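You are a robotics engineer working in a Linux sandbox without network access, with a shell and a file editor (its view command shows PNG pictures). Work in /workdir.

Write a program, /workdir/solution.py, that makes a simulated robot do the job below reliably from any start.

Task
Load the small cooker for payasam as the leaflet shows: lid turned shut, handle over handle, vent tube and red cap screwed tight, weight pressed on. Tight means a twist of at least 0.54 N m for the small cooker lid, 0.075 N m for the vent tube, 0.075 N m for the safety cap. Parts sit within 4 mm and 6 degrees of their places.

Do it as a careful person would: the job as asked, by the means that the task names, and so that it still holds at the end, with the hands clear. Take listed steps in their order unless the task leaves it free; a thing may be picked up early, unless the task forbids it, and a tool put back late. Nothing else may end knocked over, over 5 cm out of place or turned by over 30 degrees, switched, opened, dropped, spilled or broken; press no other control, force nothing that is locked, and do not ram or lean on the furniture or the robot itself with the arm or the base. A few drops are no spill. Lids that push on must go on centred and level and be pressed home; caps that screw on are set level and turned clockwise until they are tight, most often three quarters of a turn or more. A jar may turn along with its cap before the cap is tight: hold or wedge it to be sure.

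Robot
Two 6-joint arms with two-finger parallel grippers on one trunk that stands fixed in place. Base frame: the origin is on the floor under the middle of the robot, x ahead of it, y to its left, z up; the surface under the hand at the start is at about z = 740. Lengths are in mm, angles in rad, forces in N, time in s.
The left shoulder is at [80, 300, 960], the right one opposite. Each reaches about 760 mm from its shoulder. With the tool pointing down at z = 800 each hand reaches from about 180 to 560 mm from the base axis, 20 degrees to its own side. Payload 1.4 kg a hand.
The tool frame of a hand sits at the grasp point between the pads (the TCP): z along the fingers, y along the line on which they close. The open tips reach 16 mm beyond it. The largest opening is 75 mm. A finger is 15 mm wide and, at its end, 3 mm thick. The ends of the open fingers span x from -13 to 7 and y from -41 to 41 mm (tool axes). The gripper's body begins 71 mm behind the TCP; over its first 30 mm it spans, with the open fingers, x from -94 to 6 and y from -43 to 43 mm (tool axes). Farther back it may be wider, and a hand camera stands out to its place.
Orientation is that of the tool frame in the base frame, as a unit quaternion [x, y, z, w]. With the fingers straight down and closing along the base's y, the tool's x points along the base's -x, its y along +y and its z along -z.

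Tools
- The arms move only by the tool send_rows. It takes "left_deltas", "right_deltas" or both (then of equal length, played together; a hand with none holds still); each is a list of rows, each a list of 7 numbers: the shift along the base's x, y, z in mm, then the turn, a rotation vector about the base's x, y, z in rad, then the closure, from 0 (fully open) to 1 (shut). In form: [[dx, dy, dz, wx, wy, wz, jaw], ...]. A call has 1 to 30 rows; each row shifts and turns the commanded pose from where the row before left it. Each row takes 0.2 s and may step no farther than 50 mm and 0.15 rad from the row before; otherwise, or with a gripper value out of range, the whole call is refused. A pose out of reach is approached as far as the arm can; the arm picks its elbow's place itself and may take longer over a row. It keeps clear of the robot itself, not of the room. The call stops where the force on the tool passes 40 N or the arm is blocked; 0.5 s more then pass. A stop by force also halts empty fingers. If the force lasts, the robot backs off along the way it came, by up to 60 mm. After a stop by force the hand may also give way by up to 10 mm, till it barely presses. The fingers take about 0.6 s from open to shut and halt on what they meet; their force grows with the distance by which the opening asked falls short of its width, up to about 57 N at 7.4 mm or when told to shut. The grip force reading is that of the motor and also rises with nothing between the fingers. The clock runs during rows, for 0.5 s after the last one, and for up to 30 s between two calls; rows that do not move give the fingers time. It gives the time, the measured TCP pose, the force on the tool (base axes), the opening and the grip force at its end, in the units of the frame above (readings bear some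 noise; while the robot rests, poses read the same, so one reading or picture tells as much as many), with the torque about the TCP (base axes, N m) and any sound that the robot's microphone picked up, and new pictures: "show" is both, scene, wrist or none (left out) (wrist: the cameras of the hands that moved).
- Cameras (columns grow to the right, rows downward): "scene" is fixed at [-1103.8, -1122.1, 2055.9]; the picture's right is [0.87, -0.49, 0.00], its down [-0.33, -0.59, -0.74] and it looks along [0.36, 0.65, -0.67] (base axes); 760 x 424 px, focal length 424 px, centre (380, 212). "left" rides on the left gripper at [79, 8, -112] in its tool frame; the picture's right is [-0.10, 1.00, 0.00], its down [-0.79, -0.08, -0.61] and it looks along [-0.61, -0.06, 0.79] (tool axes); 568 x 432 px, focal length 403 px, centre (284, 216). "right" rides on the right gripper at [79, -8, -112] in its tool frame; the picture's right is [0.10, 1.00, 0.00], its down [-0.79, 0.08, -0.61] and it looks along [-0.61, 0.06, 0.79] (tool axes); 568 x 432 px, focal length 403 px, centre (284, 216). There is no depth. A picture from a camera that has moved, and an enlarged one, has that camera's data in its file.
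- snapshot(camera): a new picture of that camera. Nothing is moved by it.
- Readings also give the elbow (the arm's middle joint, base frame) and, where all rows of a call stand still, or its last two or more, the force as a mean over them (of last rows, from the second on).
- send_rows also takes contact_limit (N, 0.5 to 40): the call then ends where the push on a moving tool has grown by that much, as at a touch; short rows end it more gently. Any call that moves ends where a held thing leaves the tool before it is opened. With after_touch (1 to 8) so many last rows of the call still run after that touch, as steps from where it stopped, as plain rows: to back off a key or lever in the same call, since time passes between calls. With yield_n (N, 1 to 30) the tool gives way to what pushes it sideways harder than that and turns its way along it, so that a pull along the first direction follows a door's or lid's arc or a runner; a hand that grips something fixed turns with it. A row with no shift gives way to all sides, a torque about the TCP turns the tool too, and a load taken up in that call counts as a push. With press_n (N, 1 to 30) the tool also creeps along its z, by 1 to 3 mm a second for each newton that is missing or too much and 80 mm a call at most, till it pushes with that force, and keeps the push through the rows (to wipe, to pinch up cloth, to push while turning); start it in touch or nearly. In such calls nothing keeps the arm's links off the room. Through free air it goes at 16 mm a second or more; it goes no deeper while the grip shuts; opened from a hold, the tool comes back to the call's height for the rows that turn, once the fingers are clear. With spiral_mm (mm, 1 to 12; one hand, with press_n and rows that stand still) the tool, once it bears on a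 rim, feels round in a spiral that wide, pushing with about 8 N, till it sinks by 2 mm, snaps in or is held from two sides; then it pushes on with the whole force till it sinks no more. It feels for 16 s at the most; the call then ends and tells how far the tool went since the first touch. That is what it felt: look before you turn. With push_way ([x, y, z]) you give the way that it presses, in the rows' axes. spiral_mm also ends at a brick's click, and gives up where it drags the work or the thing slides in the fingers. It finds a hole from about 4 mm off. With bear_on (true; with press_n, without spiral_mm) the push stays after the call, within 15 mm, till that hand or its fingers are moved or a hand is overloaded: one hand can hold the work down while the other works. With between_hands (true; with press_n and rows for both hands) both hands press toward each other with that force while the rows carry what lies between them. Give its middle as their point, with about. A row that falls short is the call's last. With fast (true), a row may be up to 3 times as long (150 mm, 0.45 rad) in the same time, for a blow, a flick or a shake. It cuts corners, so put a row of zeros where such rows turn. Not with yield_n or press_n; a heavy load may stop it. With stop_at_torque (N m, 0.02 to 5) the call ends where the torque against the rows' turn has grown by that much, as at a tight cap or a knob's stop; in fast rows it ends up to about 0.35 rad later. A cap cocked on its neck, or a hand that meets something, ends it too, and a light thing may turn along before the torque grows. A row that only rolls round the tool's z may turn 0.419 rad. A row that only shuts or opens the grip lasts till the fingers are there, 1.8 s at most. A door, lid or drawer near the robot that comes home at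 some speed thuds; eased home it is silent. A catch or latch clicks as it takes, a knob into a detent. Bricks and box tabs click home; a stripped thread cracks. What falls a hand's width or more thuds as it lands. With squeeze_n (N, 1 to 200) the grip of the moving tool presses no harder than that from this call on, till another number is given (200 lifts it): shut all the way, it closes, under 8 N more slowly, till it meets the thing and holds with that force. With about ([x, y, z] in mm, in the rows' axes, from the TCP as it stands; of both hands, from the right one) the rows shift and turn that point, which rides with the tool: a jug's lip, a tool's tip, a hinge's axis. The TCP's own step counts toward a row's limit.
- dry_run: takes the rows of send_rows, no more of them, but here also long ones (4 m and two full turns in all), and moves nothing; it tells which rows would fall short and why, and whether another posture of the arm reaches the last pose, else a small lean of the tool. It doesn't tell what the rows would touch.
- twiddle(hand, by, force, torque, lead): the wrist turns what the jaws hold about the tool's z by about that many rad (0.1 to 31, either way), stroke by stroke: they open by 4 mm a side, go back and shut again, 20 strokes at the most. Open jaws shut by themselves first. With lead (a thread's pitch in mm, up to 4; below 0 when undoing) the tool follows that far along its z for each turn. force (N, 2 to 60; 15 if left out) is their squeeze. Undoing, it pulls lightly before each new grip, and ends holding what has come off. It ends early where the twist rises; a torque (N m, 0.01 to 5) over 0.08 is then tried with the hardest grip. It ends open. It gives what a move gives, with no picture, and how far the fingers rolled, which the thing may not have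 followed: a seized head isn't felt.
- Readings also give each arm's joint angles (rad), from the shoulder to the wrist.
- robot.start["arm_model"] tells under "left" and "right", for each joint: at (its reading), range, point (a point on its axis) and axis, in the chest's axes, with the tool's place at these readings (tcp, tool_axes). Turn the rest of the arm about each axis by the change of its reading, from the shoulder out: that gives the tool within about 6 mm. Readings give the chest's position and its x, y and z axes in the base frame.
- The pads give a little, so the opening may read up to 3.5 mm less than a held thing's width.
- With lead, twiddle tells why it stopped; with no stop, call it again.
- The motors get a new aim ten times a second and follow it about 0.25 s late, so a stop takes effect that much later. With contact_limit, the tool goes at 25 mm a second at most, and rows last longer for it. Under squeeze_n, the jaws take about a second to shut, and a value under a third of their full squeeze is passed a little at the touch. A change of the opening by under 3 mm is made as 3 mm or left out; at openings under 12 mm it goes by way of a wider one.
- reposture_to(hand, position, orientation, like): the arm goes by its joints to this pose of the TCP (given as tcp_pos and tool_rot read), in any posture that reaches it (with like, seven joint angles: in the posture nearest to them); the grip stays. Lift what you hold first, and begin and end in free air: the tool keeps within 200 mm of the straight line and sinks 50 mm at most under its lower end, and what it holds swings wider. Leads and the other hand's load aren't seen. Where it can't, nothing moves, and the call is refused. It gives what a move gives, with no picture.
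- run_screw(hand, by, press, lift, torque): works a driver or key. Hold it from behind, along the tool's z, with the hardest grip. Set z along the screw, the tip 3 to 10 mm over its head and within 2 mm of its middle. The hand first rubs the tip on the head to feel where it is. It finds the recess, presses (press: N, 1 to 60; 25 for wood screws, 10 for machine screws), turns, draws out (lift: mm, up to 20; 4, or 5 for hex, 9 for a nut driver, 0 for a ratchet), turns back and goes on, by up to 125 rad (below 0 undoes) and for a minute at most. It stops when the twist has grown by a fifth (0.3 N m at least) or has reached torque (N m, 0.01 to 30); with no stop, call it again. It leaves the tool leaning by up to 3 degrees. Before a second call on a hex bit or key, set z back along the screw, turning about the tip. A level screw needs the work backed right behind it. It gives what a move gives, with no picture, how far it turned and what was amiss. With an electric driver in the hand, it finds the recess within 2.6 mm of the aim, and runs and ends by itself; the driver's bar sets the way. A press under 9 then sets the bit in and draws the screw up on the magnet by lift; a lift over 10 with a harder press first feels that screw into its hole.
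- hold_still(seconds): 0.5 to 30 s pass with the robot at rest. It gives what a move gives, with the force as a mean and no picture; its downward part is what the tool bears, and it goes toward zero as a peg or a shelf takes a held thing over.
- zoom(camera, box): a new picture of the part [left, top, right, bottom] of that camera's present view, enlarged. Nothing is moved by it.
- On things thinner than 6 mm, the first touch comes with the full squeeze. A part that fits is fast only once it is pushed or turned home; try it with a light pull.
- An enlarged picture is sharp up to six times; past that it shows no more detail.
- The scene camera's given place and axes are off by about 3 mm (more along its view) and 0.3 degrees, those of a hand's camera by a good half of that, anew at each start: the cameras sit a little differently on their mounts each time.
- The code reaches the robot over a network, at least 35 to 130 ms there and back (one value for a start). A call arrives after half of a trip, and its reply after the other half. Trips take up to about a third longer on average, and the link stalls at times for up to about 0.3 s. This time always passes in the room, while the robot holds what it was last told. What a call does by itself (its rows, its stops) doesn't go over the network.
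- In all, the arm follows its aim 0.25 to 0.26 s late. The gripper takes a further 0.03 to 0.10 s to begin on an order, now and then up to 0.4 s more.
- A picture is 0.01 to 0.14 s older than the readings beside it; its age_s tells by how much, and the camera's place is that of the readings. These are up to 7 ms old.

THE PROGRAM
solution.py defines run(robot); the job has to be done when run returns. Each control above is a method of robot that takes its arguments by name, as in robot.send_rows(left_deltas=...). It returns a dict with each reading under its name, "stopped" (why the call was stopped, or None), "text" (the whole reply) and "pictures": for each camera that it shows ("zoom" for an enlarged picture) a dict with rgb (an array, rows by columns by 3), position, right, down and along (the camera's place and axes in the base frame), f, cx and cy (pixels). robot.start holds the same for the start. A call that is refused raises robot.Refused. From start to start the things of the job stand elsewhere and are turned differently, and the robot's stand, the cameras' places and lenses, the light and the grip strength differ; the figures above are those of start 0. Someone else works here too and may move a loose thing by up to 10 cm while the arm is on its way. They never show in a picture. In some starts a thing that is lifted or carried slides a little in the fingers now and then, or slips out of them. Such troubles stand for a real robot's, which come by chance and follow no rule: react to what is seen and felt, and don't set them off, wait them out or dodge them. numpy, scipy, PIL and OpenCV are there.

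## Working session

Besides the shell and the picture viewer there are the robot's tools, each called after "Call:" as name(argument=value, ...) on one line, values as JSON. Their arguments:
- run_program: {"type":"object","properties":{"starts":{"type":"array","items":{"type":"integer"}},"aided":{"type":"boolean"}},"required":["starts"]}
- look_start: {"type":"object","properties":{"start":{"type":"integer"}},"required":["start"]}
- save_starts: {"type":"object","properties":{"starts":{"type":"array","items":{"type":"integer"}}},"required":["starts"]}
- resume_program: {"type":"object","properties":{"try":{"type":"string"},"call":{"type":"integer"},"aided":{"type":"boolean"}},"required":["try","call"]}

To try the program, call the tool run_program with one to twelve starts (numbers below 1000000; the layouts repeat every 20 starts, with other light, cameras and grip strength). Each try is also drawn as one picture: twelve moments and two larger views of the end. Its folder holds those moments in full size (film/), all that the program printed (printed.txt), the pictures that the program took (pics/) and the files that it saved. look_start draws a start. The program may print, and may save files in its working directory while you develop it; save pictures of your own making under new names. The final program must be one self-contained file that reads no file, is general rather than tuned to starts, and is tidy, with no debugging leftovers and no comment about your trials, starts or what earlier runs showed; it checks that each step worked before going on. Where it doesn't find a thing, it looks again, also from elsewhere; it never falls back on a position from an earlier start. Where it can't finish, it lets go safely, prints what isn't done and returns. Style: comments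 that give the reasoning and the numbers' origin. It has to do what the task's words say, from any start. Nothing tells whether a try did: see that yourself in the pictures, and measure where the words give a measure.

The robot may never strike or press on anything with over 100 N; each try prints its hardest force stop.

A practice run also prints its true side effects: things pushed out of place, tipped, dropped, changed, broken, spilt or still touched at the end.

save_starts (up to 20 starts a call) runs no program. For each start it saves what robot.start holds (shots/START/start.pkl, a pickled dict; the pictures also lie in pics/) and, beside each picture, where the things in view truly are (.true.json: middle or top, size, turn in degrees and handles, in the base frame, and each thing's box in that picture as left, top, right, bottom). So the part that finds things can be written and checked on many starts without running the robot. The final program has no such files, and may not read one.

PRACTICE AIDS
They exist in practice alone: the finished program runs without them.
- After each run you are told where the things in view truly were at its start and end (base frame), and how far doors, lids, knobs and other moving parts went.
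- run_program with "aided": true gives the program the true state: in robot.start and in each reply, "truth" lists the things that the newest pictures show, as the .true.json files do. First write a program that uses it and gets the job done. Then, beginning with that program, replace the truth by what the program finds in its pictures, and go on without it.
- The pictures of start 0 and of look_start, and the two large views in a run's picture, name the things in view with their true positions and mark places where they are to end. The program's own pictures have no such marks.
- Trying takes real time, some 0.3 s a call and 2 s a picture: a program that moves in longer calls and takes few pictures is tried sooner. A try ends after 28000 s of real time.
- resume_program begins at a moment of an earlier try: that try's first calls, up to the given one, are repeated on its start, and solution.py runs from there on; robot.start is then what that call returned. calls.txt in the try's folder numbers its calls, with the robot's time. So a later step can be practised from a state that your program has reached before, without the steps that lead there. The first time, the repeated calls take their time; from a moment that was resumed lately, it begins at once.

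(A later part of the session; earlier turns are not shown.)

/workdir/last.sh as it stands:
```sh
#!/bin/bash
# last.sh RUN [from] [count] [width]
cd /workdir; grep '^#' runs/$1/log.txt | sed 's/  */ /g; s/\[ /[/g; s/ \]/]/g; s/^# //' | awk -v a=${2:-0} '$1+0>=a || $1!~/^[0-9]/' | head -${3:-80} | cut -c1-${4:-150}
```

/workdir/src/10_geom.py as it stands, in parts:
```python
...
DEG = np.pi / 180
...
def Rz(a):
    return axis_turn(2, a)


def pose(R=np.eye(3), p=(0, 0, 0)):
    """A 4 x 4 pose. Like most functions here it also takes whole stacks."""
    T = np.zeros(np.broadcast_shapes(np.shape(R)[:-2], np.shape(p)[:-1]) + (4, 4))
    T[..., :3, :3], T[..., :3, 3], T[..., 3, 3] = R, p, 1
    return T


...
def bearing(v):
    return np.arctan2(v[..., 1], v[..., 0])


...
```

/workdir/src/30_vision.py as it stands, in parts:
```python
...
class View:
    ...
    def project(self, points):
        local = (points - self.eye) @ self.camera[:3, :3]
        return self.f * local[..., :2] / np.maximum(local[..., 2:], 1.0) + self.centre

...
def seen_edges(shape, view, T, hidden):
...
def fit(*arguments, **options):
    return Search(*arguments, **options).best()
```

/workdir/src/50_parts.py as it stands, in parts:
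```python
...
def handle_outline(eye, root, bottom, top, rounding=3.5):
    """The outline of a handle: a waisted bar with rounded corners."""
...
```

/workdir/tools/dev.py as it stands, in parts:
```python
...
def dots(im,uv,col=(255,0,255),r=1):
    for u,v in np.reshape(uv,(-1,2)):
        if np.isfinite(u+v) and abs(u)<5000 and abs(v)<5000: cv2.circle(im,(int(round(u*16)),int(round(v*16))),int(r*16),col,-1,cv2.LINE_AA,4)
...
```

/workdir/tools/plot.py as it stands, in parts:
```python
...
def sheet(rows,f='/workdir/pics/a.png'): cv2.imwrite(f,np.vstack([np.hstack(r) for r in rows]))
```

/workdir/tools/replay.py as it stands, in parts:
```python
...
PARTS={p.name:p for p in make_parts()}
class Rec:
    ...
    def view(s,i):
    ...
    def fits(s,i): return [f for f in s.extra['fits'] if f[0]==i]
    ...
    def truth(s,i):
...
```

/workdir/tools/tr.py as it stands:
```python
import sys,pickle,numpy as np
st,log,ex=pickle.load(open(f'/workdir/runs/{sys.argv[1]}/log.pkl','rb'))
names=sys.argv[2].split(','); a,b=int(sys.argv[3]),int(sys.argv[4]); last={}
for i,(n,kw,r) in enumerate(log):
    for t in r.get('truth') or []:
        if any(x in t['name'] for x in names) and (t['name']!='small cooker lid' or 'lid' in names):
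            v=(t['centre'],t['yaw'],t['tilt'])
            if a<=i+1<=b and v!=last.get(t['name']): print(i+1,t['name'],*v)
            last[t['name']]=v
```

View /workdir/pics/a.png

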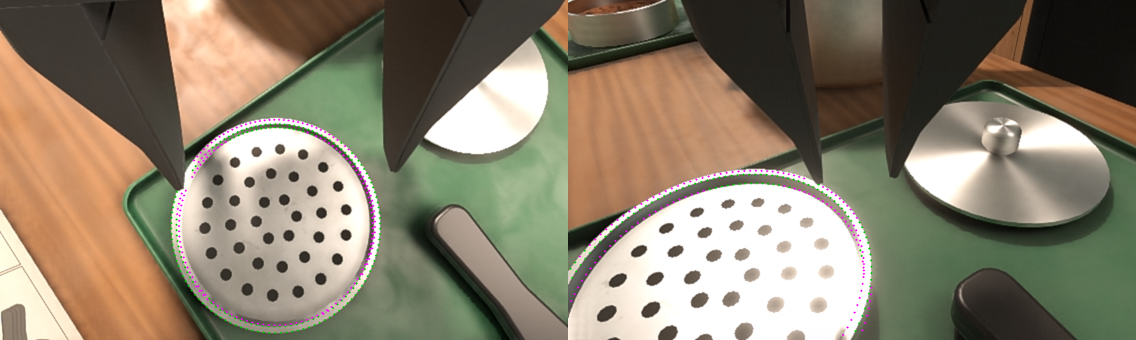

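```bash
cd /workdir && ./last.sh 039_start3 135 900 150 | grep -vE "fit_level (covered|cooker)|fit measure" | awk '$1+0<=330' | head -80
```

```text
135 fit fit_level body l s0.48 n90 d[0.74 2.07 3.38] tilt0.0 
139 fit fit_level body l s0.46 n88 d[-0.21 -0.87 4.02] tilt0.0 
142 lower 3.7 [-0.7 1.2 7.3]
143 grip 2.0 [-0.9 0.1 9.6]
145 fit regard grid l s0.61 n120 d[-3.72 -9.36 -11.73] tilt9.4 err[2.88 -3.76 4.19]
145 fit with_holes grid l s0.81 n392 d[-0.15 0.37 0.53] tilt9.5 err[2.73 -3.4 4.72]
147 fit regard grid l s0.57 n112 d[0.09 -0.32 -0.38] tilt21.3 err[-1.81 -2.87 4.23]
147 fit with_holes grid l s0.82 n395 d[-0.12 0.28 0.49] tilt21.4 err[-1.93 -2.59 4.72]
147 fit fit_level body l s0.76 n181 d[0.6 0.93 3.23] tilt0.0 
147 fit fit_level body l s0.22 n62 d[-5.08 0.78 -5.43] tilt0.0 
153 lower 1.4 [-0.1 -0.1 0.4]
162 fit inspect grid r s0.70 n258 d[-3.13 -1.24 1.14] tilt0.9 err[0.58 -2.42 1.14]
162 inspect grid True [-3.13 -1.24 5.14] TRUE[-3.18 -1.13 4.] y77 t0
162 LAND grid tilt22/22 w1.7 f0.3 est[-0.7 -1.1 23.3] true[-4.5 -1.1 21.6] final[-3.2 -1.1 4.] t0 seen[-3.1 -1.2 5.1]
162 plan grid left 0.66 pick[353. -54. 771.] z[-0.07 -0.31 -0.95] place[353. -54. 771.] z[-0.07 -0.31 -0.95] w0
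167 fit fit_level body l s0.58 n124 d[0.44 1.21 1.37] tilt0.0 
167 fit fit_level body l s0.08 n27 d[2.51 -1.01 -0.06] tilt0.0 
172 lower 2.6 [-0.9 -0.1 7.6]
180 fit inspect grid r s0.69 n254 d[-3.33 -1.27 1.] tilt1.0 err[-0.21 -2.39 1.]
180 inspect grid True [-3.33 -1.27 5.] TRUE[-3.18 -1.13 4.] y77 t0
180 plan grid left 0.66 pick[348. -54. 771.] z[-0.02 -0.31 -0.95] place[348. -54. 771.] z[-0.02 -0.31 -0.95] w0
185 fit fit_level body l s0.60 n133 d[1.6 1.73 0.93] tilt0.0 
185 fit fit_level body l s0.20 n64 d[1.94 2.9 -0.11] tilt0.0 
192 lower 2.1 [-2.5 1.7 5.1]
199 fit inspect grid r s0.71 n260 d[-3.13 -1.7 0.44] tilt1.1 err[0.63 -2.68 0.44]
199 inspect grid True [-3.13 -1.7 4.44] TRUE[-3.18 -1.13 4.] y77 t0
199 plan grid left 0.64 pick[346. -54. 771.] z[0.04 -0.31 -0.95] place[346. -54. 771.] z[0.04 -0.31 -0.95] w0
204 fit fit_level body l s0.60 n133 d[0.75 1.98 0.45] tilt0.0 
204 fit fit_level body l s0.25 n78 d[1.31 3.92 -1.59] tilt0.0 
210 lower 2.6 [-0.5 -0.6 8.]
218 fit inspect grid r s0.72 n262 d[-2.51 -1.34 0.73] tilt0.7 err[-0.54 -2.32 0.73]
218 inspect grid True [-2.51 -1.34 4.73] TRUE[-2.18 -1.13 4.] y77 t0
218 CHECKPOINT grid
221 fit inspect dal pan r s0.63 n139 d[-7.01 0.7 1.19] tilt0.5 err[-12.68 188.7 13.19]
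221 inspect dal pan False
224 fit fit_level body r s0.78 n174 d[-0.17 -0.21 2.64] tilt0.0 
224 plan dal pan right 2.59 pick[361. -317. 786.] z[0.42 -0. -0.91] place[385. -45. 814.] z[-0.16 0.41 -0.9] w3
227 fit fit_level body r s0.92 n161 d[0.71 0.78 -1.28] tilt0.0 
231 fit fit_level body r s0.85 n153 d[0.42 -0.47 -0.83] tilt0.0 
234 lower 0.7 [0.6 0.1 0.4]
235 grip 3.0 [-0.7 0. 0.3]
237 fit regard dal pan r s0.86 n138 d[6.41 0.28 1.] tilt1.1 err[4.49 -0.8 -0.36]
240 fit regard dal pan r s0.89 n142 d[-0.12 -0.04 0.17] tilt6.9 err[3.89 0.01 -0.45]
240 fit fit_level body r s0.85 n156 d[-0.65 3.11 -1.03] tilt0.0 
240 fit fit_level body r s0.23 n64 d[0.55 -9.48 0.87] tilt0.0 
247 lower 0.7 [0.7 0. 0.1]
255 fit inspect dal pan r s0.82 n182 d[-2.71 -0.13 1.76] tilt0.5 err[1.91 -3.37 1.76]
255 inspect dal pan True [-2.71 -0.13 17.76] TRUE[-3.18 -0.13 16.] y-146 t0
255 LAND dal pan tilt7/7 w3.0 f0.8 est[0.6 -0.6 21.9] true[0.1 -2.1 22.1] final[2.4 -2.1 16.] t0 seen[2. -1.8 17.8]
255 CHECKPOINT dal pan
258 fit inspect jaggery pan r s0.45 n101 d[-0.94 2.55 1.33] tilt1.0 err[-156.56 189.26 44.33]
258 inspect jaggery pan False
261 fit fit_level body r s0.97 n215 d[1.3 -0.62 2.01] tilt0.0 
261 plan jaggery pan right 2.39 pick[513. -314. 787.] z[0.34 -0. -0.94] place[400. -90. 835.] z[0.16 0.3 -0.94] w3
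264 fit fit_level body r s0.89 n151 d[0.57 1.14 0.07] tilt0.0 
267 fit fit_level body r s0.88 n151 d[-0.09 0.18 -0.78] tilt0.0 
270 lower 1.0 [0.7 0.1 0.3]
271 grip 3.3 [0.2 0.3 -0.5]
272 TROUBLE the jaggery pan slipped out of the fingers
277 fit inspect jaggery pan r s0.43 n95 d[-2.3 -1.01 -0.22] tilt0.2 err[-165.55 195.21 42.78]
277 inspect jaggery pan False
280 fit fit_level body r s0.93 n207 d[5.83 -9.15 1.69] tilt0.0 
280 plan jaggery pan right 2.39 pick[519. -322. 787.] z[0.34 -0. -0.94] place[399. -88. 835.] z[0.16 0.3 -0.94] w3
283 fit fit_level body r s0.88 n156 d[0.68 0.09 0.26] tilt0.0 
286 fit fit_level body r s0.89 n152 d[-0.01 0.17 -0.68] tilt0.0 
289 lower 0.7 [-0.3 0. 0.8]
290 grip 2.6 [0.1 0.4 1.4]
291 TROUBLE the jaggery pan slipped out of the fingers
295 fit inspect jaggery pan r s0.44 n97 d[-2.71 -1.02 -0.46] tilt0.2 err[-167.22 209.22 42.54]
295 inspect jaggery pan False
298 fit fit_level body r s0.91 n202 d[2.06 -15.15 1.74] tilt0.0 
298 plan jaggery pan right 2.39 pick[522. -337. 787.] z[0.34 -0. -0.94] place[400. -89. 835.] z[0.16 0.3 -0.94] w3
301 fit fit_level body r s0.90 n155 d[0.67 0.21 0.36] tilt0.0 
305 fit fit_level body r s0.89 n159 d[0.17 -0.96 -0.29] tilt0.0 
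308 lower 1.3 [0.1 0.1 1.5]
309 grip 3.0 [-0.3 0.9 1.9]
311 fit regard jaggery pan r s0.86 n139 d[6.53 -0.51 -0.61] tilt0.3 err[3.94 -0.25 0.12]
313 fit regard jaggery pan r s0.85 n137 d[0.06 -0.04 -0.11] tilt3.5 err[1.65 -2.7 -1.91]
313 fit fit_level body r s0.70 n143 d[-0.93 1.28 -1.63] tilt0.0 
313 fit fit_level body r s0.25 n76 d[-5.71 -10.18 2.73] tilt0.0 
```

```bash
cd /workdir && grep -E "^(27[0-3]|289|29[0-2]|309|310) " runs/039_start3/log.txt | cut -c1-330; ./last.sh 039_start3 330 900 150 | grep -vE "fit_level (covered|cooker|body)|fit measure" | awk '$1+0<=535' | head -70
```

```text
270 t663.9 send_rows right {'right_deltas': 4, 'contact_limit': 10} p[510.2, -312.4, 786.3] F[0.7, 0.1, 0.3] M[0.03, 0.0, -0.04] w23.8 g0.1  
271 t665.3 send_rows right {'right_deltas': 3, 'squeeze_n': 200} p[508.7, -312.5, 785.3] F[0.2, 0.3, -0.5] M[-0.13, 0.0, 0.0] w3.3 g52.9  
272 t667.5 send_rows right {'right_deltas': 7} p[510.9, -314.2, 828.8] F[1.2, -0.6, -1.5] M[-0.04, -0.02, 0.02] w0.0 g40.9 stopped in row 7 (right hand): the held thing left the tool; the commanded pose is now the measured one stopped in row 7 (right hand): the held thing left the tool; the commanded pose is now the measured one
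273 t668.6 send_rows left {'left_deltas': 1} p[270.3, 404.5, 1016.2] F[-0.2, 0.1, 0.2] M[-0.02, -0.02, 0.02] w7.9 g0.0  
289 t700.7 send_rows right {'right_deltas': 3, 'contact_limit': 10} p[516.6, -320.7, 788.0] F[-0.3, 0.0, 0.8] M[-0.01, 0.02, 0.02] w24.1 g0.1  
290 t702.1 send_rows right {'right_deltas': 3, 'squeeze_n': 200} p[516.8, -320.6, 787.8] F[0.1, 0.4, 1.4] M[-0.09, 0.04, -0.01] w2.6 g52.8  
291 t704.1 send_rows right {'right_deltas': 7} p[517.7, -321.4, 829.9] F[2.0, 0.2, -0.6] M[-0.02, 0.05, 0.01] w0.0 g40.6 stopped in row 7 (right hand): the held thing left the tool; the commanded pose is now the measured one stopped in row 7 (right hand): the held thing left the tool; the commanded pose is now the measured one
292 t705.4 send_rows right {'right_deltas': 1} p[517.5, -321.5, 829.4] F[0.0, 0.8, -0.2] M[0.0, -0.01, 0.01] w7.9 g0.1  
309 t739.4 send_rows right {'right_deltas': 3, 'squeeze_n': 200} p[518.5, -336.0, 786.6] F[-0.3, 0.9, 1.9] M[-0.03, -0.03, 0.0] w3.0 g52.1  
310 t741.4 send_rows right {'right_deltas': 7} p[519.0, -338.8, 828.3] F[-0.4, 0.1, -2.9] M[-0.1, 0.02, 0.0] w3.0 g53.4  
330 fit inspect pan cover r s0.50 n72 d[-2.11 0.43 -3.7] tilt5.0 err[-25.72 -203.11 68.8]
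330 inspect pan cover False
335 plan pan cover left 2.92 pick[375. 126. 773.] z[0.26 -0. -0.97] place[348. -75. 845.] z[0.26 0. -0.97] w19.0
345 lower 0.1 [-0.2 0.2 1.5]
346 grip 18.2 [-0.2 -0.3 1.2]
348 fit regard pan cover l s0.72 n78 d[0.47 -0.05 -0.79] tilt1.6 err[3.67 -2.75 0.08]
350 fit regard pan cover l s0.63 n69 d[0.18 -0.08 -0.3] tilt1.4 err[2.39 -0.04 1.47]
350 fit regard pan cover l s0.64 n70 d[0.17 -0.08 -0.28] tilt1.4 err[2.38 -0.04 1.49]
350 fit regard pan cover l s0.32 n33 d[-2.5 -0.63 12.92] tilt8.2 err[-0.29 -0.59 14.69]
357 lower 1.6 [-0.7 -0.9 0.2]
366 fit inspect pan cover r s0.86 n124 d[-1.62 -0.21 0.] tilt0.1 err[-0.11 -1.9 0.5]
366 inspect pan cover True [-1.62 -0.21 76.5] TRUE[-1.18 -0.13 76.] y86 t0
366 LAND pan cover tilt1/0 w18.2 f0.3 est[1.5 1.2 78.3] true[1.7 0.7 77.] final[1.1 0.4 76.] t0 seen[1.5 0.6 76.5]
366 CHECKPOINT pan cover
369 fit inspect gasket r s0.21 n46 d[-5.57 -8.59 -1.98] tilt1.2 err[-89. 419.84 110.52]
369 inspect gasket False
372 plan gasket right 1.57 pick[516. -513. 765.] z[0. -0. -1.] place[390. -140. 877.] z[0. 0. -1.] w13
383 lower 1.9 [1.6 -0.2 0.4]
384 grip 14.5 [-2.4 0.5 -0.4]
386 fit regard gasket r s0.96 n87 d[0.06 0.79 -1.59] tilt0.3 err[5.68 -0.51 0.03]
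388 fit regard gasket r s0.88 n83 d[1.23 0.69 -1.] tilt1.0 err[1.07 -3.43 -3.34]
394 lower 3.3 [0.5 0.1 7.3]
401 fit inspect gasket r s0.93 n261 d[-1.61 2.34 8.21] tilt2.4 err[0.62 -2.18 4.71]
401 fit inspect lugs_shape r s0.67 n14 d[0.36 0.33 -0.] tilt0.0 
401 inspect gasket True [-1.97 2.02 124.21] TRUE[-2.18 -2.13 119.5] y40 t2
401 LAND gasket tilt1/0 w14.2 f7.4 est[-0.2 -1. 118.9] true[2. -3.2 121.5] final[1.1 -2.8 119.5] t2 seen[-2.6 -1.1 124.2]
401 plan gasket right 1.00 pick[277. -48. 886.] z[-0.02 -0.03 -1.] place[277. -48. 886.] z[-0.02 -0.03 -1.] w13
411 lower 0.5 [0.5 -0.2 -0.1]
412 grip 14.9 [0.1 0.9 0.6]
419 fit inspect gasket r s0.95 n265 d[0.01 -0.04 1.41] tilt0.1 err[0.94 -3.39 1.91]
419 fit inspect lugs_shape r s0.70 n47 d[0.51 0.29 0.05] tilt0.0 
419 inspect gasket True [-0.5 -0.33 117.41] TRUE[-0.18 -0.13 115.5] y42 t0
419 CHECKPOINT gasket
422 fit see_lid lid r s0.35 n90 d[2.42 -1.14 -23.17] tilt5.3 err[-114.65 -444.14 84.83]
422 see_lid False apart126.3 TRUE[118.33 439.81 4.] y-93 t0 TRUE[351.18 -70.87 740.] y141 t0
429 fit fit_level lid l s0.67 n145 d[1.12 -3.79 -0.29] tilt0.0 err[3.68 -4.23 -0.29]
429 plan lid left 2.72 pick[464. 240. 765.] z[0. -0. -1.] place[227. -55. 873.] z[0. 0. -1.] w30.0
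432 fit fit_level lid l s0.67 n49 d[1.56 1.32 -0.51] tilt0.0 err[5.24 -2.91 -0.51]
436 fit fit_level lid l s0.69 n50 d[0.88 0.15 -0.23] tilt0.0 err[6.12 -2.76 -0.23]
439 lower 0.9 [1.5 -0.7 1.]
440 grip 30.0 [0.1 0.7 1.4]
442 fit regard lid l s0.64 n37 d[-0.67 -1.65 -15.83] tilt9.2 err[4.87 -4.19 -10.88]
442 fit regard lid l s0.69 n40 d[0.33 -1.48 -16.88] tilt9.3 err[5.87 -4.01 -11.94]
445 fit regard lid l s0.56 n38 d[0.51 4.17 -9.95] tilt15.0 err[0.63 7.98 -10.79]
445 fit regard lid l s0.49 n34 d[0.28 2.88 -12.11] tilt15.4 err[0.41 6.69 -12.95]
445 fit regard lid l s0.69 n42 d[-1.34 5.2 -6.08] tilt14.0 err[-1.21 9.01 -6.92]
453 lower 4.1 [1. -1.5 10.]
461 fit see_lid lid r s0.68 n166 d[-0.33 -2.88 0.1] tilt0.3 err[0.48 -2.03 0.1]
461 see_lid True apart30.5 TRUE[0.22 0.36 112.] y171 t0 TRUE[350.18 -70.87 740.] y141 t0
461 plan lid left 3.00 pick[212. -53. 876.] z[0. 0. -1.] place[233. 3. 876.] z[0. 0. -1.] w30.0
465 fit fit_level lid l s0.57 n59 d[2.61 2.87 0.14] tilt0.0 err[3.09 0.85 0.14]
465 fit see_handles x l s0.23 n12 d[0.03 0. 0.1] tilt0.0 
465 see_handles lid171.6 apart0.0 TRUE[0.22 0.36 112.] y171 t0 TRUE[350.18 -70.87 740.] y141 t0
470 fit see_lid lid r s0.63 n138 d[-3.33 -2.27 0.55] tilt0.2 err[-0.25 -1.42 0.55]
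470 see_lid True apart0.0 TRUE[0.22 0.36 112.] y171 t0 TRUE[350.18 -70.87 740.] y141 t0
470 plan handles right -1.19 pick[240. -56. 843.] z[0. 0. -1.] place[240. -56. 843.] z[-0.03 -0.21 -0.98] w30
474 fit fit_level lid r s0.57 n72 d[2.42 -1.43 0.81] tilt0.0 err[2.17 -2.86 0.81]
474 fit see_handles x r s0.75 n38 d[-0.12 -0.03 1.27] tilt0.0 
474 see_handles lid171.5 apart30.1 TRUE[0.22 0.36 112.] y171 t0 TRUE[350.18 -70.87 740.] y141 t0
474 tighten False
478 fit see_lid lid r s0.71 n178 d[-1.5 0.3 0.] tilt0.3 err[0.67 -2.55 0.]
478 see_lid True apart30.3 TRUE[0.22 0.36 112.] y171 t0 TRUE[350.18 -70.87 740.] y141 t0
478 plan lid left 3.00 pick[212. -53. 876.] z[0. 0. -1.] place[233. 3. 876.] z[0. 0. -1.] w30.0
482 fit fit_level lid l s0.60 n61 d[1.46 2.87 1.14] tilt0.0 err[2.13 0.31 1.14]
482 fit see_handles x l s0.19 n10 d[0.06 0.05 0.08] tilt0.0 
482 see_handles lid171.4 apart0.0 TRUE[0.22 0.36 112.] y171 t0 TRUE[350.18 -70.87 740.] y141 t0
486 fit see_lid lid r s0.62 n144 d[-1.4 -3.18 0.17] tilt0.1 err[0.73 -2.87 0.17]
486 see_lid True apart-0.1 TRUE[0.22 0.36 112.] y171 t0 TRUE[350.18 -70.87 740.] y141 t0
486 plan handles right -1.19 pick[241. -57. 843.] z[0. 0. -1.] place[241. -57. 843.] z[-0.03 -0.21 -0.98] w30
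490 fit fit_level lid r s0.61 n78 d[0.59 0.4 -0.03] tilt0.0 err[1.33 -2.47 -0.03]
```

```bash
cd /workdir && cat tools/pics.py | head -20; python3 tools/pics.py 039_start3 3 0.8 461 465 474
```

```text
import sys; sys.path.insert(0,'tools')
from dev import *
st,log,ex=pickle.load(open(f'runs/{sys.argv[1]}/log.pkl','rb'))
P=[(i+1,p) for i,(n,kw,r) in enumerate(log) for k,p in (r.get('pictures') or {}).items() if k!='scene']
sel=[int(a) for a in sys.argv[4:]]
if sel: P=[p for p in P if p[0] in sel]
print([p[0] for p in P]); ims=[]
for i,p in P[:24]:
    im=np.ascontiguousarray(cv2.resize(p['rgb'],(568,432))[::-1,::-1]); cv2.putText(im,str(i),(5,30),0,1,(255,255,0),2); ims.append(im)
sheet(ims,int(sys.argv[2]),'a',float(sys.argv[3]),flip=False)
[461, 465, 474]
```

View /workdir/pics/a.png

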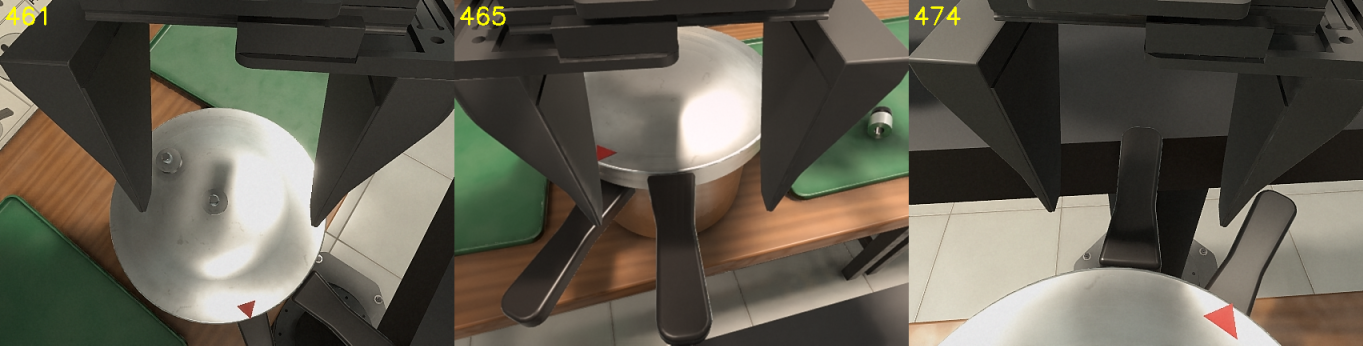

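```bash
cd /workdir && cat > /tmp/h1.py <<'EOF'
import sys; sys.path.insert(0,'/workdir/tools')
from replay import *
r=Rec('039_start3'); i=465
v=r.view(i); fs=r.fits(i)
for f in fs: print(f[1],f[5],f[2][:3,3],bearing(f[2][:3,0])/DEG)
lid=[f for f in fs if f[1]=='lid'][0][2]
shape=lambda eye: handle_outline(eye, 84, 85, 100)
k=2; im=cv2.resize(u8(v),None,fx=k,fy=k,interpolation=cv2.INTER_CUBIC)
T=pose(Rz(141*DEG),[*lid[:2,3],740])
p,t=seen_edges(shape,v,T,None); dots(im,(v.project(p)+.5)*k-.5,(0,200,0),1.6)
p,t=seen_edges(PARTS['lid'].shape,v,lid,None); dots(im,(v.project(p)+.5)*k-.5,(255,0,255),1.6)
F=fit(shape,[v],T,(3,3,3),(0,0,2)); print(F.support,F.count,F.place,bearing(F.T[:3,0])/DEG)
dots(im,(v.project(F.points)+.5)*k-.5,(255,255,0),1.2)
sheet([np.ascontiguousarray(im[:680][::-1,::-1])],1,'a',1,flip=False)
EOF
python3 /tmp/h1.py
```

```text
lid 0.5728155339805825 [353.5  -69.66 852.14] 171.59808471220936
x 0.23076923076923078 [353.53 -69.66 740.1 ] 138.04920729624362
0.36538461538461536 19 [356.42 -66.58 741.93] 139.97089968402304
```

View /workdir/pics/a.png

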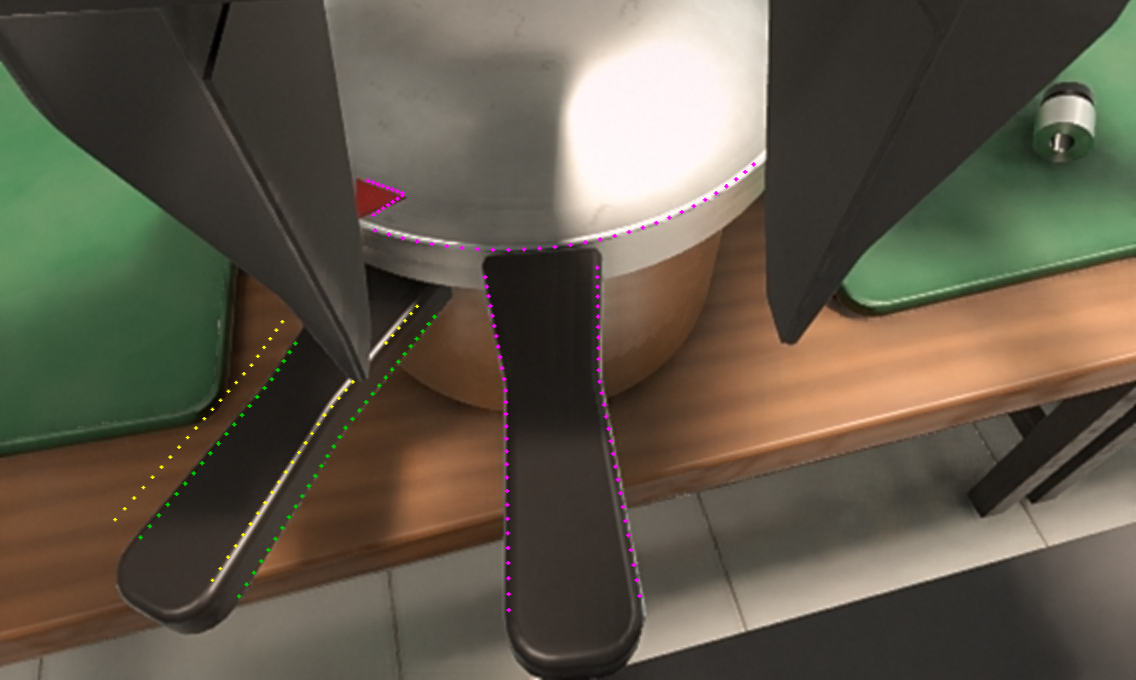

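```bash
cd /workdir && ./last.sh 039_start3 533 1900 150 | grep -vE "fit_level (covered|cooker|body)|fit measure" | awk '$1+0<=880' | grep -vE "see_lid|see_handles x|fit fit_level lid" | head -75
```

```text
537 plan handles right -1.20 pick[241. -56. 843.] z[0. 0. -1.] place[241. -57. 843.] z[-0.03 -0.21 -0.98] w30
541 see_handles lid171.5 apart30.2 TRUE[0.22 0.36 112.] y171 t0 TRUE[350.18 -70.87 740.] y141 t0
541 tighten False
545 plan lid left 3.00 pick[212. -53. 876.] z[0. 0. -1.] place[233. 2. 876.] z[0. 0. -1.] w30.0
549 see_handles lid171.4 apart0.0 TRUE[0.22 0.36 112.] y171 t0 TRUE[350.18 -70.87 740.] y141 t0
553 plan handles right -1.20 pick[241. -57. 843.] z[0. 0. -1.] place[241. -57. 843.] z[-0.03 -0.21 -0.98] w30
557 see_handles lid171.5 apart30.2 TRUE[0.22 0.36 112.] y171 t0 TRUE[350.18 -70.87 740.] y141 t0
557 tighten False
561 plan lid left 3.00 pick[213. -53. 876.] z[0. 0. -1.] place[233. 2. 876.] z[0. 0. -1.] w30.0
565 see_handles lid171.5 apart0.0 TRUE[0.22 0.36 112.] y171 t0 TRUE[350.18 -70.87 740.] y141 t0
569 plan handles right -1.19 pick[241. -56. 843.] z[0. 0. -1.] place[241. -57. 843.] z[-0.03 -0.21 -0.98] w30
573 see_handles lid171.6 apart30.2 TRUE[0.22 0.36 112.] y171 t0 TRUE[350.18 -70.87 740.] y141 t0
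573 tighten False
577 plan lid left 3.00 pick[212. -53. 876.] z[0. 0. -1.] place[233. 2. 876.] z[0. 0. -1.] w30.0
581 see_handles lid171.3 apart30.7 TRUE[0.22 0.36 112.] y171 t0 TRUE[350.18 -70.87 740.] y141 t0
586 lower 1.0 [-0.9 -0.5 0.8]
592 see_handles lid153.1 apart12.9 TRUE[0.16 -0.52 112.] y152 t0 TRUE[350.23 -69.01 740.] y139 t0
596 plan handles right -0.93 pick[259. -10. 843.] z[0. 0. -1.] place[258. -10. 843.] z[-0.12 -0.17 -0.98] w30
600 see_handles lid153.1 apart12.5 TRUE[0.16 -0.52 112.] y152 t0 TRUE[350.23 -69.01 740.] y139 t0
604 lower 0.8 [0.2 0.1 1.1]
605 grip 31.7 [0.2 1.9 0.5]
610 grip 37.3 [1. 1.7 -0.3]
615 see_handles lid143.0 apart0.0 TRUE[0.23 -0.19 112.] y143 t0 TRUE[349.1 -70.7 740.] y143 t0
615 tighten True
615 CHECKPOINT lid
620 fit on_post vent tube r s0.33 n88 d[-1.05 0.84 -0.28] tilt6.8 err[-211.6 274.51 156.61]
620 fit on_post shape r s0.60 n91 d[-0.59 0.42 2.42] tilt0.0 
620 on_post vent tube None TRUE[210.9 -276.3 14.] y111 t90 TRUE[349.1 -70.7 740.] y143 t0
624 small vent tube s0.28 n73 tilt4 err [16.3 2.93 2.28]
631 small vent tube s0.17 n45 tilt3 err [-0.56 -8.07 5.6]
636 small vent tube s0.20 n39 tilt92 err [-196.79 5.93 2.56]
640 small vent tube s0.09 n22 tilt87 err [3.56 -168.05 0.93]
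644 small vent tube s0.23 n44 tilt86 err [30.79 -62.28 1.17]
687 small vent tube s0.17 n34 tilt90 err [-197.76 5.6 3.11]
692 small vent tube s0.25 n61 tilt88 err [3.4 -16.11 -0.23]
698 small vent tube s0.13 n32 tilt0 err [113.36 423.41 -1.47]
703 small vent tube s0.22 n53 tilt101 err [111.9 317.34 -6.08]
708 small vent tube s0.33 n80 tilt83 err [-169.52 -278.56 -0.22]
712 small vent tube s0.19 n37 tilt93 err [-218.62 -262.31 -0.17]
718 small vent tube s0.33 n80 tilt86 err [-238.03 430.75 -0.21]
718 TROUBLE the vent tube is nowhere to be seen
724 fit on_post vent tube r s0.30 n78 d[-1.07 0.79 0.2] tilt6.7 err[-212.34 275.31 157.09]
724 fit on_post shape r s0.55 n83 d[-0.41 0.29 1.9] tilt0.0 
724 on_post vent tube None TRUE[210.9 -276.3 14.] y111 t90 TRUE[349.1 -70.7 740.] y143 t0
767 small vent tube s0.22 n43 tilt91 err [-192.2 12.18 -0.66]
772 small vent tube s0.24 n60 tilt88 err [1.39 -16.4 -0.26]
778 small vent tube s0.13 n26 tilt96 err [77.59 414.8 -5.41]
784 small vent tube s0.33 n81 tilt87 err [-228.04 -280.57 -0.09]
790 small vent tube s0.24 n46 tilt87 err [-250.3 436.87 -0.37]
796 small vent tube s0.15 n29 tilt94 err [-174.07 -260.04 -0.83]
796 TROUBLE the vent tube is nowhere to be seen
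801 fit on_post vent tube r s0.31 n81 d[-1.15 0.15 -3.03] tilt6.0 err[-212.14 275.02 153.88]
801 fit on_post shape r s0.58 n88 d[-0.45 0.3 1.76] tilt0.0 
801 on_post vent tube None TRUE[210.9 -276.3 14.] y111 t90 TRUE[349.1 -70.7 740.] y143 t0
844 small vent tube s0.17 n33 tilt91 err [-192.38 12.04 -1.12]
849 small vent tube s0.79 n153 tilt90 err [4.92 0.39 1.89]
849 plan vent tube right 1.80 pick[561. -348. 764.] z[0.65 0.25 -0.71] place[427. -277. 766.] z[0.21 0.58 -0.79] w20
862 lower 0.5 [0.2 1.5 1.2]
863 grip 19.1 [-0.6 0.1 1.8]
870 lower 11.6 [-1.1 -4.5 17.2]
870 TROUBLE the vent tube met something on its way down
877 lower 1.2 [-1.8 -0.8 3.1]
CRASH Traceback (most recent call last):
File "solution.py", line 2404, in run
try: main(R)
~~~~^^^
File "solution.py", line 2434, in run
attempt(J,*step); checkpoint(name)
~~~~~~~^^^^^^^^^
File "solution.py", line 2289, in attempt
return step(*arguments)
File "solution.py", line 2258, in screw_on
self.wind(part, *(self.reach_round(part) if there else self.start_thread(part)))
~~~~~~~~~~~~~~~~~^^^^^^
File "solution.py", line 2218, in start_thread
```

```bash
cd /workdir && python3 tools/tr.py 039_start3 "vent tube" 1 1150 | cut -c1-120 | head -20; python3 tools/pics.py 039_start3 4 0.55 623 624 631 692 849 855 856 859 860 861 869
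```

```text
1 vent tube [561.0, -349.0, 754.0] 112.0 90
41 vent tube [560.0, -347.0, 754.0] 111.0 90
864 vent tube [558.0, -346.0, 796.0] 111.0 90
865 vent tube [458.0, -286.0, 907.0] -48.0 30
866 vent tube [425.0, -267.0, 807.0] -72.0 8
867 vent tube [425.0, -266.0, 782.0] -72.0 6
868 vent tube [430.0, -269.0, 773.0] -73.0 6
869 vent tube [430.0, -269.0, 774.0] -73.0 6
870 vent tube [431.0, -269.0, 774.0] -73.0 5
871 vent tube [425.0, -267.0, 779.0] -73.0 6
872 vent tube [518.0, -324.0, 903.0] 37.0 73
873 vent tube [556.0, -345.0, 799.0] 108.0 87
874 vent tube [560.0, -346.0, 776.0] 107.0 86
875 vent tube [560.0, -346.0, 763.0] 107.0 86
876 vent tube [559.0, -345.0, 756.0] 108.0 86
877 vent tube [560.0, -345.0, 755.0] 108.0 87
878 vent tube [556.0, -346.0, 752.0] 132.0 109
879 vent tube [553.0, -341.0, 752.0] 129.0 109
[623, 624, 631, 692, 849, 859]
```

View /workdir/pics/a.png

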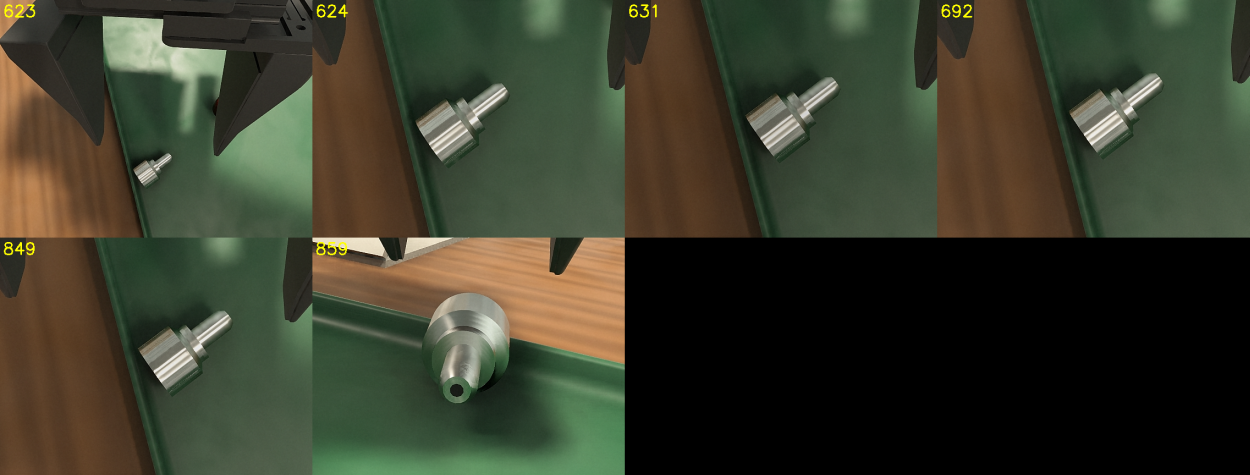

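```bash
cd /workdir && grep -E "^(86[5-9]|870) " runs/039_start3/log.txt | cut -c1-300; cat > /tmp/t2.py <<'EOF'
import sys; sys.path.insert(0,'/workdir/tools')
from replay import *
r=Rec('039_start3')
for k,t in r.truth(868).items(): print(k,t['centre'],t['yaw'],t['size'])
EOF
python3 /tmp/t2.py; cat src/45_space.py | sed -n 1,125p
```

```text
865 t2096.9 send_rows right {'right_deltas': 30} p[455.7, -292.4, 909.4] F[2.4, -0.2, -1.3] M[0.04, 0.01, 0.01] w19.1 g20.8  
866 t2100.5 send_rows right {'right_deltas': 15} p[418.7, -273.0, 806.4] F[0.1, 0.3, 0.8] M[-0.03, -0.01, 0.01] w18.8 g25.7  
867 t2102.2 send_rows right {'right_deltas': 5, 'contact_limit': 10} p[418.5, -271.5, 781.5] F[-1.0, 0.1, 0.8] M[-0.01, 0.01, 0.01] w18.8 g25.6  
868 t2103.7 send_rows right {'right_deltas': 4, 'contact_limit': 10} p[422.6, -272.8, 772.5] F[1.5, -1.2, 3.1] M[-0.29, 0.21, 0.17] w18.8 g25.3  
869 t2105.2 send_rows right {'right_deltas': 5, 'contact_limit': 10} p[423.0, -273.4, 773.1] F[0.3, -1.7, 3.2] M[-0.28, 0.19, 0.09] w18.8 g26.3 stopped in row 5 (right hand): the force on the tool changed by as much as was asked; the commanded pose now lies on the row's line, as far along as the too
870 t2106.8 send_rows right {'right_deltas': 5, 'contact_limit': 18} p[422.5, -272.3, 771.1] F[-1.1, -4.5, 17.2] M[-1.34, 1.08, 0.32] w18.8 g25.9  
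small cooker [315.0, -45.0, 801.0] 143.0 [294.0, 178.0, 122.0]
cooker grid [348.0, -72.0, 753.0] 79.0 [120.0, 120.0, 18.0]
dal pan [347.0, -71.0, 774.0] -144.0 [109.0, 109.0, 36.0]
jaggery pan [347.0, -72.0, 805.0] 148.0 [109.0, 109.0, 36.0]
pan cover [348.0, -71.0, 829.0] 88.0 [112.0, 112.0, 26.0]
rubber gasket [349.0, -71.0, 861.0] 44.0 [170.0, 167.0, 11.0]
small cooker lid [311.0, -42.0, 877.0] 143.0 [284.0, 188.0, 50.0]
vent tube [430.0, -269.0, 773.0] -73.0 [20.0, 20.0, 32.0]
safety cap [485.0, -382.0, 751.0] 134.0 [20.0, 20.0, 15.0]
whistle weight [359.0, -339.0, 757.0] 51.0 [25.0, 25.0, 35.0]
trayR [435.0, -401.0, 746.0] -90.0 [420.0, 300.0, 12.0]
trayL [464.0, 264.0, 746.0] -93.0 [420.0, 300.0, 12.0]
cooker leaflet [752.0, -59.0, 873.0] -92.0 [420.0, 193.0, 265.0]
yellow tray [440.0, -815.0, 757.0] -90.0 [220.0, 290.0, 35.0]
steamer plate [780.0, 234.0, 485.0] -90.0 [131.0, 129.0, 22.0]
blue tray [710.0, 154.0, 476.0] -90.0 [320.0, 300.0, 12.0]


# ---------------------------------------------------------------- the room that things and hands take

class Ring:
    """A solid of revolution about z between two radii and two heights."""

    def __init__(self, inner, outer, bottom, top, x=0.0):
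        self.inner, self.outer, self.bottom, self.top = inner or -outer, outer, bottom, top
        self.foot = np.array([x, 0.0, 0.0])

    def beyond(self, p):
        radius = norm((p - self.foot)[..., :2])
        return np.stack([np.maximum(self.inner - radius, radius - self.outer),
                         np.maximum(self.bottom - p[..., 2], p[..., 2] - self.top)], -1)

    def corners(self):
        return np.concatenate([ring(self.outer, z, 20)[:, 0] + self.foot for z in (self.bottom, self.top)])


class Box:
    def __init__(self, xs, ys, zs):
        self.low, self.high = np.array([xs, ys, zs], float).T

    def beyond(self, p):
        return np.maximum(self.low - p, p - self.high)

    def corners(self):
        return np.stack(grid_of(*(np.linspace(a, b, int((b - a) / 25) + 2) for a, b in zip(self.low, self.high))), 1)


def distance(solids, T, points):
    """Signed distance of points from solids that stand at the pose T."""
    local = apply(inv(T), points)
    return np.min([norm(np.maximum(d, 0)) + np.minimum(d.max(-1), 0) for d in (s.beyond(local) for s in solids)], 0)


def hand_balls(opening):
    """The hand as balls (x, y, z, radius) in the tool frame.

    A finger is a wedge from its tip to the gripper's body; its faces are sampled without a radius.
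    The rest follows the task's figures and the other hand's pictures.
    """
    balls = []
    for z, back, front in [(16.4, -3, 5), (13, -8, 6.5)] + [(z, z - 22, 6.5) for z in range(9, -72, -8)]:
        for x in np.linspace(back, front, int((front - back) / 14) + 2):
            for y in opening / 2 + np.array([0, max(3, 4.7 - 0.3 * z)]):
                balls += [(x, y, z, 0), (x, -y, z, 0)]
    for x, y, z in zip(*grid_of(np.linspace(-91, 3, 7), np.linspace(-40, 40, 6), (-74, -86, -98))):
        if x in (-91, 3) or abs(y) == 40 or z == -74:
            balls.append((x, y, z, 3))
    return np.array(balls + [(-44, 0, -130, 45), (82, 0, -120, 28), (45, 0, -130, 18), (10, 0, -130, 18)])


class Thing:
    """A part with the room it takes. Its frame has the origin in the middle of its underside."""

    def __init__(self, name, solids, T=None):
        self.name, self.solids, self.T = name, solids, T
        self.corners = np.concatenate([solid.corners() for solid in solids])

    @property
    def place(self):
        return self.T[:3, 3]

    @property
    def yaw(self):
        return bearing(self.T[:3, 0])


ROOMY = 30.0  # more clearance than this is not worth telling apart
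# The table, and the robot's own platform, trunk and shoulders as dry_run outlines them.
FIXTURES = [Thing("table", [Box((0, 1200), (-1200, 1200), (640, TABLE))], at()),
            Thing("robot", [Box((-100, 165), (-478, 478), (700, 873)), Box((-100, 80), (-100, 100), (700, 1600))], at()),
            *(Thing("shoulder", [Ring(0, 52, -110, 50)], pose(p=point)) for point in SHOULDER.values())]


def arm_balls(hand, q):
    elbow, pitch, wrist = links(hand.side, q)
    return np.stack([wrist] + [pitch + (elbow - pitch) * share for share in (0, 0.25, 0.5, 0.75, 1)], -2)


def clearance(hand, poses, things, opening=None, load=None):
    """For each tool pose the least distance of arm, hand and load from the things.

    load holds the points of a carried thing in the tool frame.
    """
    balls = hand_balls(hand.width if opening is None else opening)
    if load is not None:
        balls = np.vstack([balls, np.pad(load, ((0, 0), (0, 1)))])
    flat = poses.reshape(-1, 4, 4)
    points = np.concatenate([apply(flat, balls[:, :3]), arm_balls(hand, hand.joints_for(flat))], 1)
    radii = np.concatenate([balls[:, 3], np.full(6, 45.0)])
    least = np.full(len(flat), ROOMY)
    low, high = (points - radii[:, None]).min(1) - ROOMY, (points + radii[:, None]).max(1) + ROOMY
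    for thing in things + FIXTURES:
        corners = apply(thing.T, thing.corners)
        near = ((low < corners.max(0)) & (high > corners.min(0))).all(1)
        if near.any():
            least[near] = np.minimum(least[near], (distance(thing.solids, thing.T, points[near]) - radii).min(1))
    return least.reshape(poses.shape[:-2])


def arm_things(hand):
    """An arm where it is now, as obstacles for the other."""
    places = np.vstack([arm_balls(hand, hand.joints), apply(hand.tool, [[-5, 0, -25], [-44, 0, -90], [70, 0, -120]])])
    return [Thing("arm", [Ring(0, 55, -55, 55)], pose(hand.tool[:3, :3], place)) for place in places]


def hidden_by(things):
    """A test of which points of a shape lie behind the things."""
    def hidden(view, points):
        sight, blocked = unit(view.eye - points), np.zeros(len(points), bool)
        for thing in things:
            # Each line of sight is tried over the stretch where it is at the thing's height.
            heights = apply(thing.T, thing.corners)[:, 2]
            low, high = (np.maximum((z - points[:, 2]) / np.maximum(sight[:, 2], 0.1), 4) for z in (heights.min(), heights.max()))
            ray = points + sight * np.linspace(low, high, 60)[..., None]
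            blocked |= distance(thing.solids, thing.T, ray).min(0) < 0.5
        return blocked
    return hidden


def merit(hand, ways, things, need, ample=10.0, **grip):
    """How good each of the ways (a stack of pose sequences) is: 1 for ample room and reach, -inf if it fails."""
```

```bash
cd /workdir && cat >> /tmp/t2.py <<'EOF'
s=pickle.loads(r.extra['cp']['lid'][1])
for p,T in zip(PARTS,s['T']): print(p,T[:3,3].round(),T[:3,2].round(2))
EOF
python3 /tmp/t2.py | tail -4; ./last.sh 039_start3 0 900 150 | grep -E "small" | awk '$1+0<=62'; python3 tools/tr.py 039_start3 "whistle weight" 1 1150 | head; sed -n 125,188p src/45_space.py
```

```text
lid [351. -74. 852.] [ 0. -0.  1.]
vent tube [ 580. -339.  754.] [-0.93 -0.37  0.  ]
red cap [ 490. -380.  744.] [0. 0. 1.]
weight [680. 149. 752.] [-0.18 -0.98  0.09]
43 small vent tube s0.10 n20 tilt90 err [-184.02 -66.54 -0.1]
43 small weight s0.14 n27 tilt4 err [31.7 -73.36 4.96]
47 small vent tube s0.79 n153 tilt90 err [5.16 2.46 0.05]
47 small weight s0.28 n51 tilt3 err [202.17 -18.34 4.39]
53 small weight s0.41 n86 tilt85 err [320.74 469.64 -4.83]
58 small red cap s0.75 n104 tilt0 err [4.5 2.01 1.45]
1 whistle weight [389.0, -383.0, 756.0] -176.0 90
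42 whistle weight [359.0, -339.0, 757.0] 51.0 90
883 whistle weight [358.0, -338.0, 757.0] 52.0 90
    """How good each of the ways (a stack of pose sequences) is: 1 for ample room and reach, -inf if it fails."""
    margin = hand.margin(ways).min(-1)
    room = np.full(margin.shape, -np.inf)
    reached = margin > 0.04
    if reached.any():
        room[reached] = clearance(hand, ways[reached], things, **grip).min(-1)
    good = 0.4 * np.minimum(margin / 0.25, 1) + 0.6 * np.minimum((room - need) / (ample - need), 1)
    return np.where(room >= need, good, -np.inf)


def by_joints(hand, A, B):
    a, b = hand.joints_for(A), hand.joints_for(B)
    n = int(np.abs(b - a).max() / 0.07) + 1
    return hand.tool_at(a + (b - a) * np.arange(1, n + 1)[:, None] / n)


def lifted(hand, T, z):
    """T raised to the height z and drawn in toward the shoulder as far as the reach demands."""
    inward = unit((SHOULDER[hand.side] - T[:3, 3]) * [1, 1, 0])
    options = shifted(raised(T, max(0, z - T[2, 3])), inward * np.arange(0, 300, 15)[:, None])
    reached = hand.margin(options) > 0.06
    return options[reached.argmax()] if reached.any() else T


def route(hand, goal, things, load=None, upright=None):
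    """Legs of a free way from the present pose to goal.

    upright is a direction in the tool frame that has to keep pointing up. Long ways lead over the
    cooker's height where they can, since things may have been moved since they were seen.
    """
    start, things = hand.tool, things + arm_things(hand.rig.other(hand))
    at_ends = clearance(hand, np.array([start, goal]), things, load=load).min() - 1

    def fits(leg, need):
        return (hand.margin(leg).min() > 0.01 and clearance(hand, leg, things, load=load).min() >= need
                and (upright is None or angle_between(leg[:, :3, :3] @ upright, UP).max() < 25 * DEG))

    def aside(T):
        """T stepped aside to where there is most room to rise, as from under the cooker's flange."""
        options = shifted(T, 35 * heading(np.arange(8) * np.pi / 4))
        room = np.min([clearance(hand, raised(options, height), things, load=load) for height in range(0, 121, 30)], 0)
        return options[np.where(hand.margin(options) > 0.04, room, -np.inf).argmax()]

    def detours():
        if norm(gap(start, goal)[0]) < 130:
            yield []
        for z in (915, 960, 1010):
            up, over = lifted(hand, start, z), lifted(hand, goal, z)
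            yield from ([up, over], [raised(start, 25), up, over, raised(goal, 25)], [up], [over])
        yield []
        for out, back in (aside(start), goal), (start, aside(goal)), (aside(start), aside(goal)):
            yield from ([out, lifted(hand, out, z), lifted(hand, back, z), back] for z in (915, 960, 1010))
        yield from ([lifted(hand, start, z), pose(DOWN, HOME[hand.side]), lifted(hand, goal, z)] for z in (915, 1010, 0))

    for need in min(22.0, at_ends), min(4.0, at_ends):
        for stops in detours():
            legs = []
            for A, B in zip([start] + stops, stops + [goal]):
                legs.append(next((leg for leg in (line(A, B, 25.0, 0.08), by_joints(hand, A, B)) if fits(leg, need)), None))
                if legs[-1] is None:
                    break
            else:
                return legs
    raise Trouble(f"no free way for the {hand.side} hand")
```

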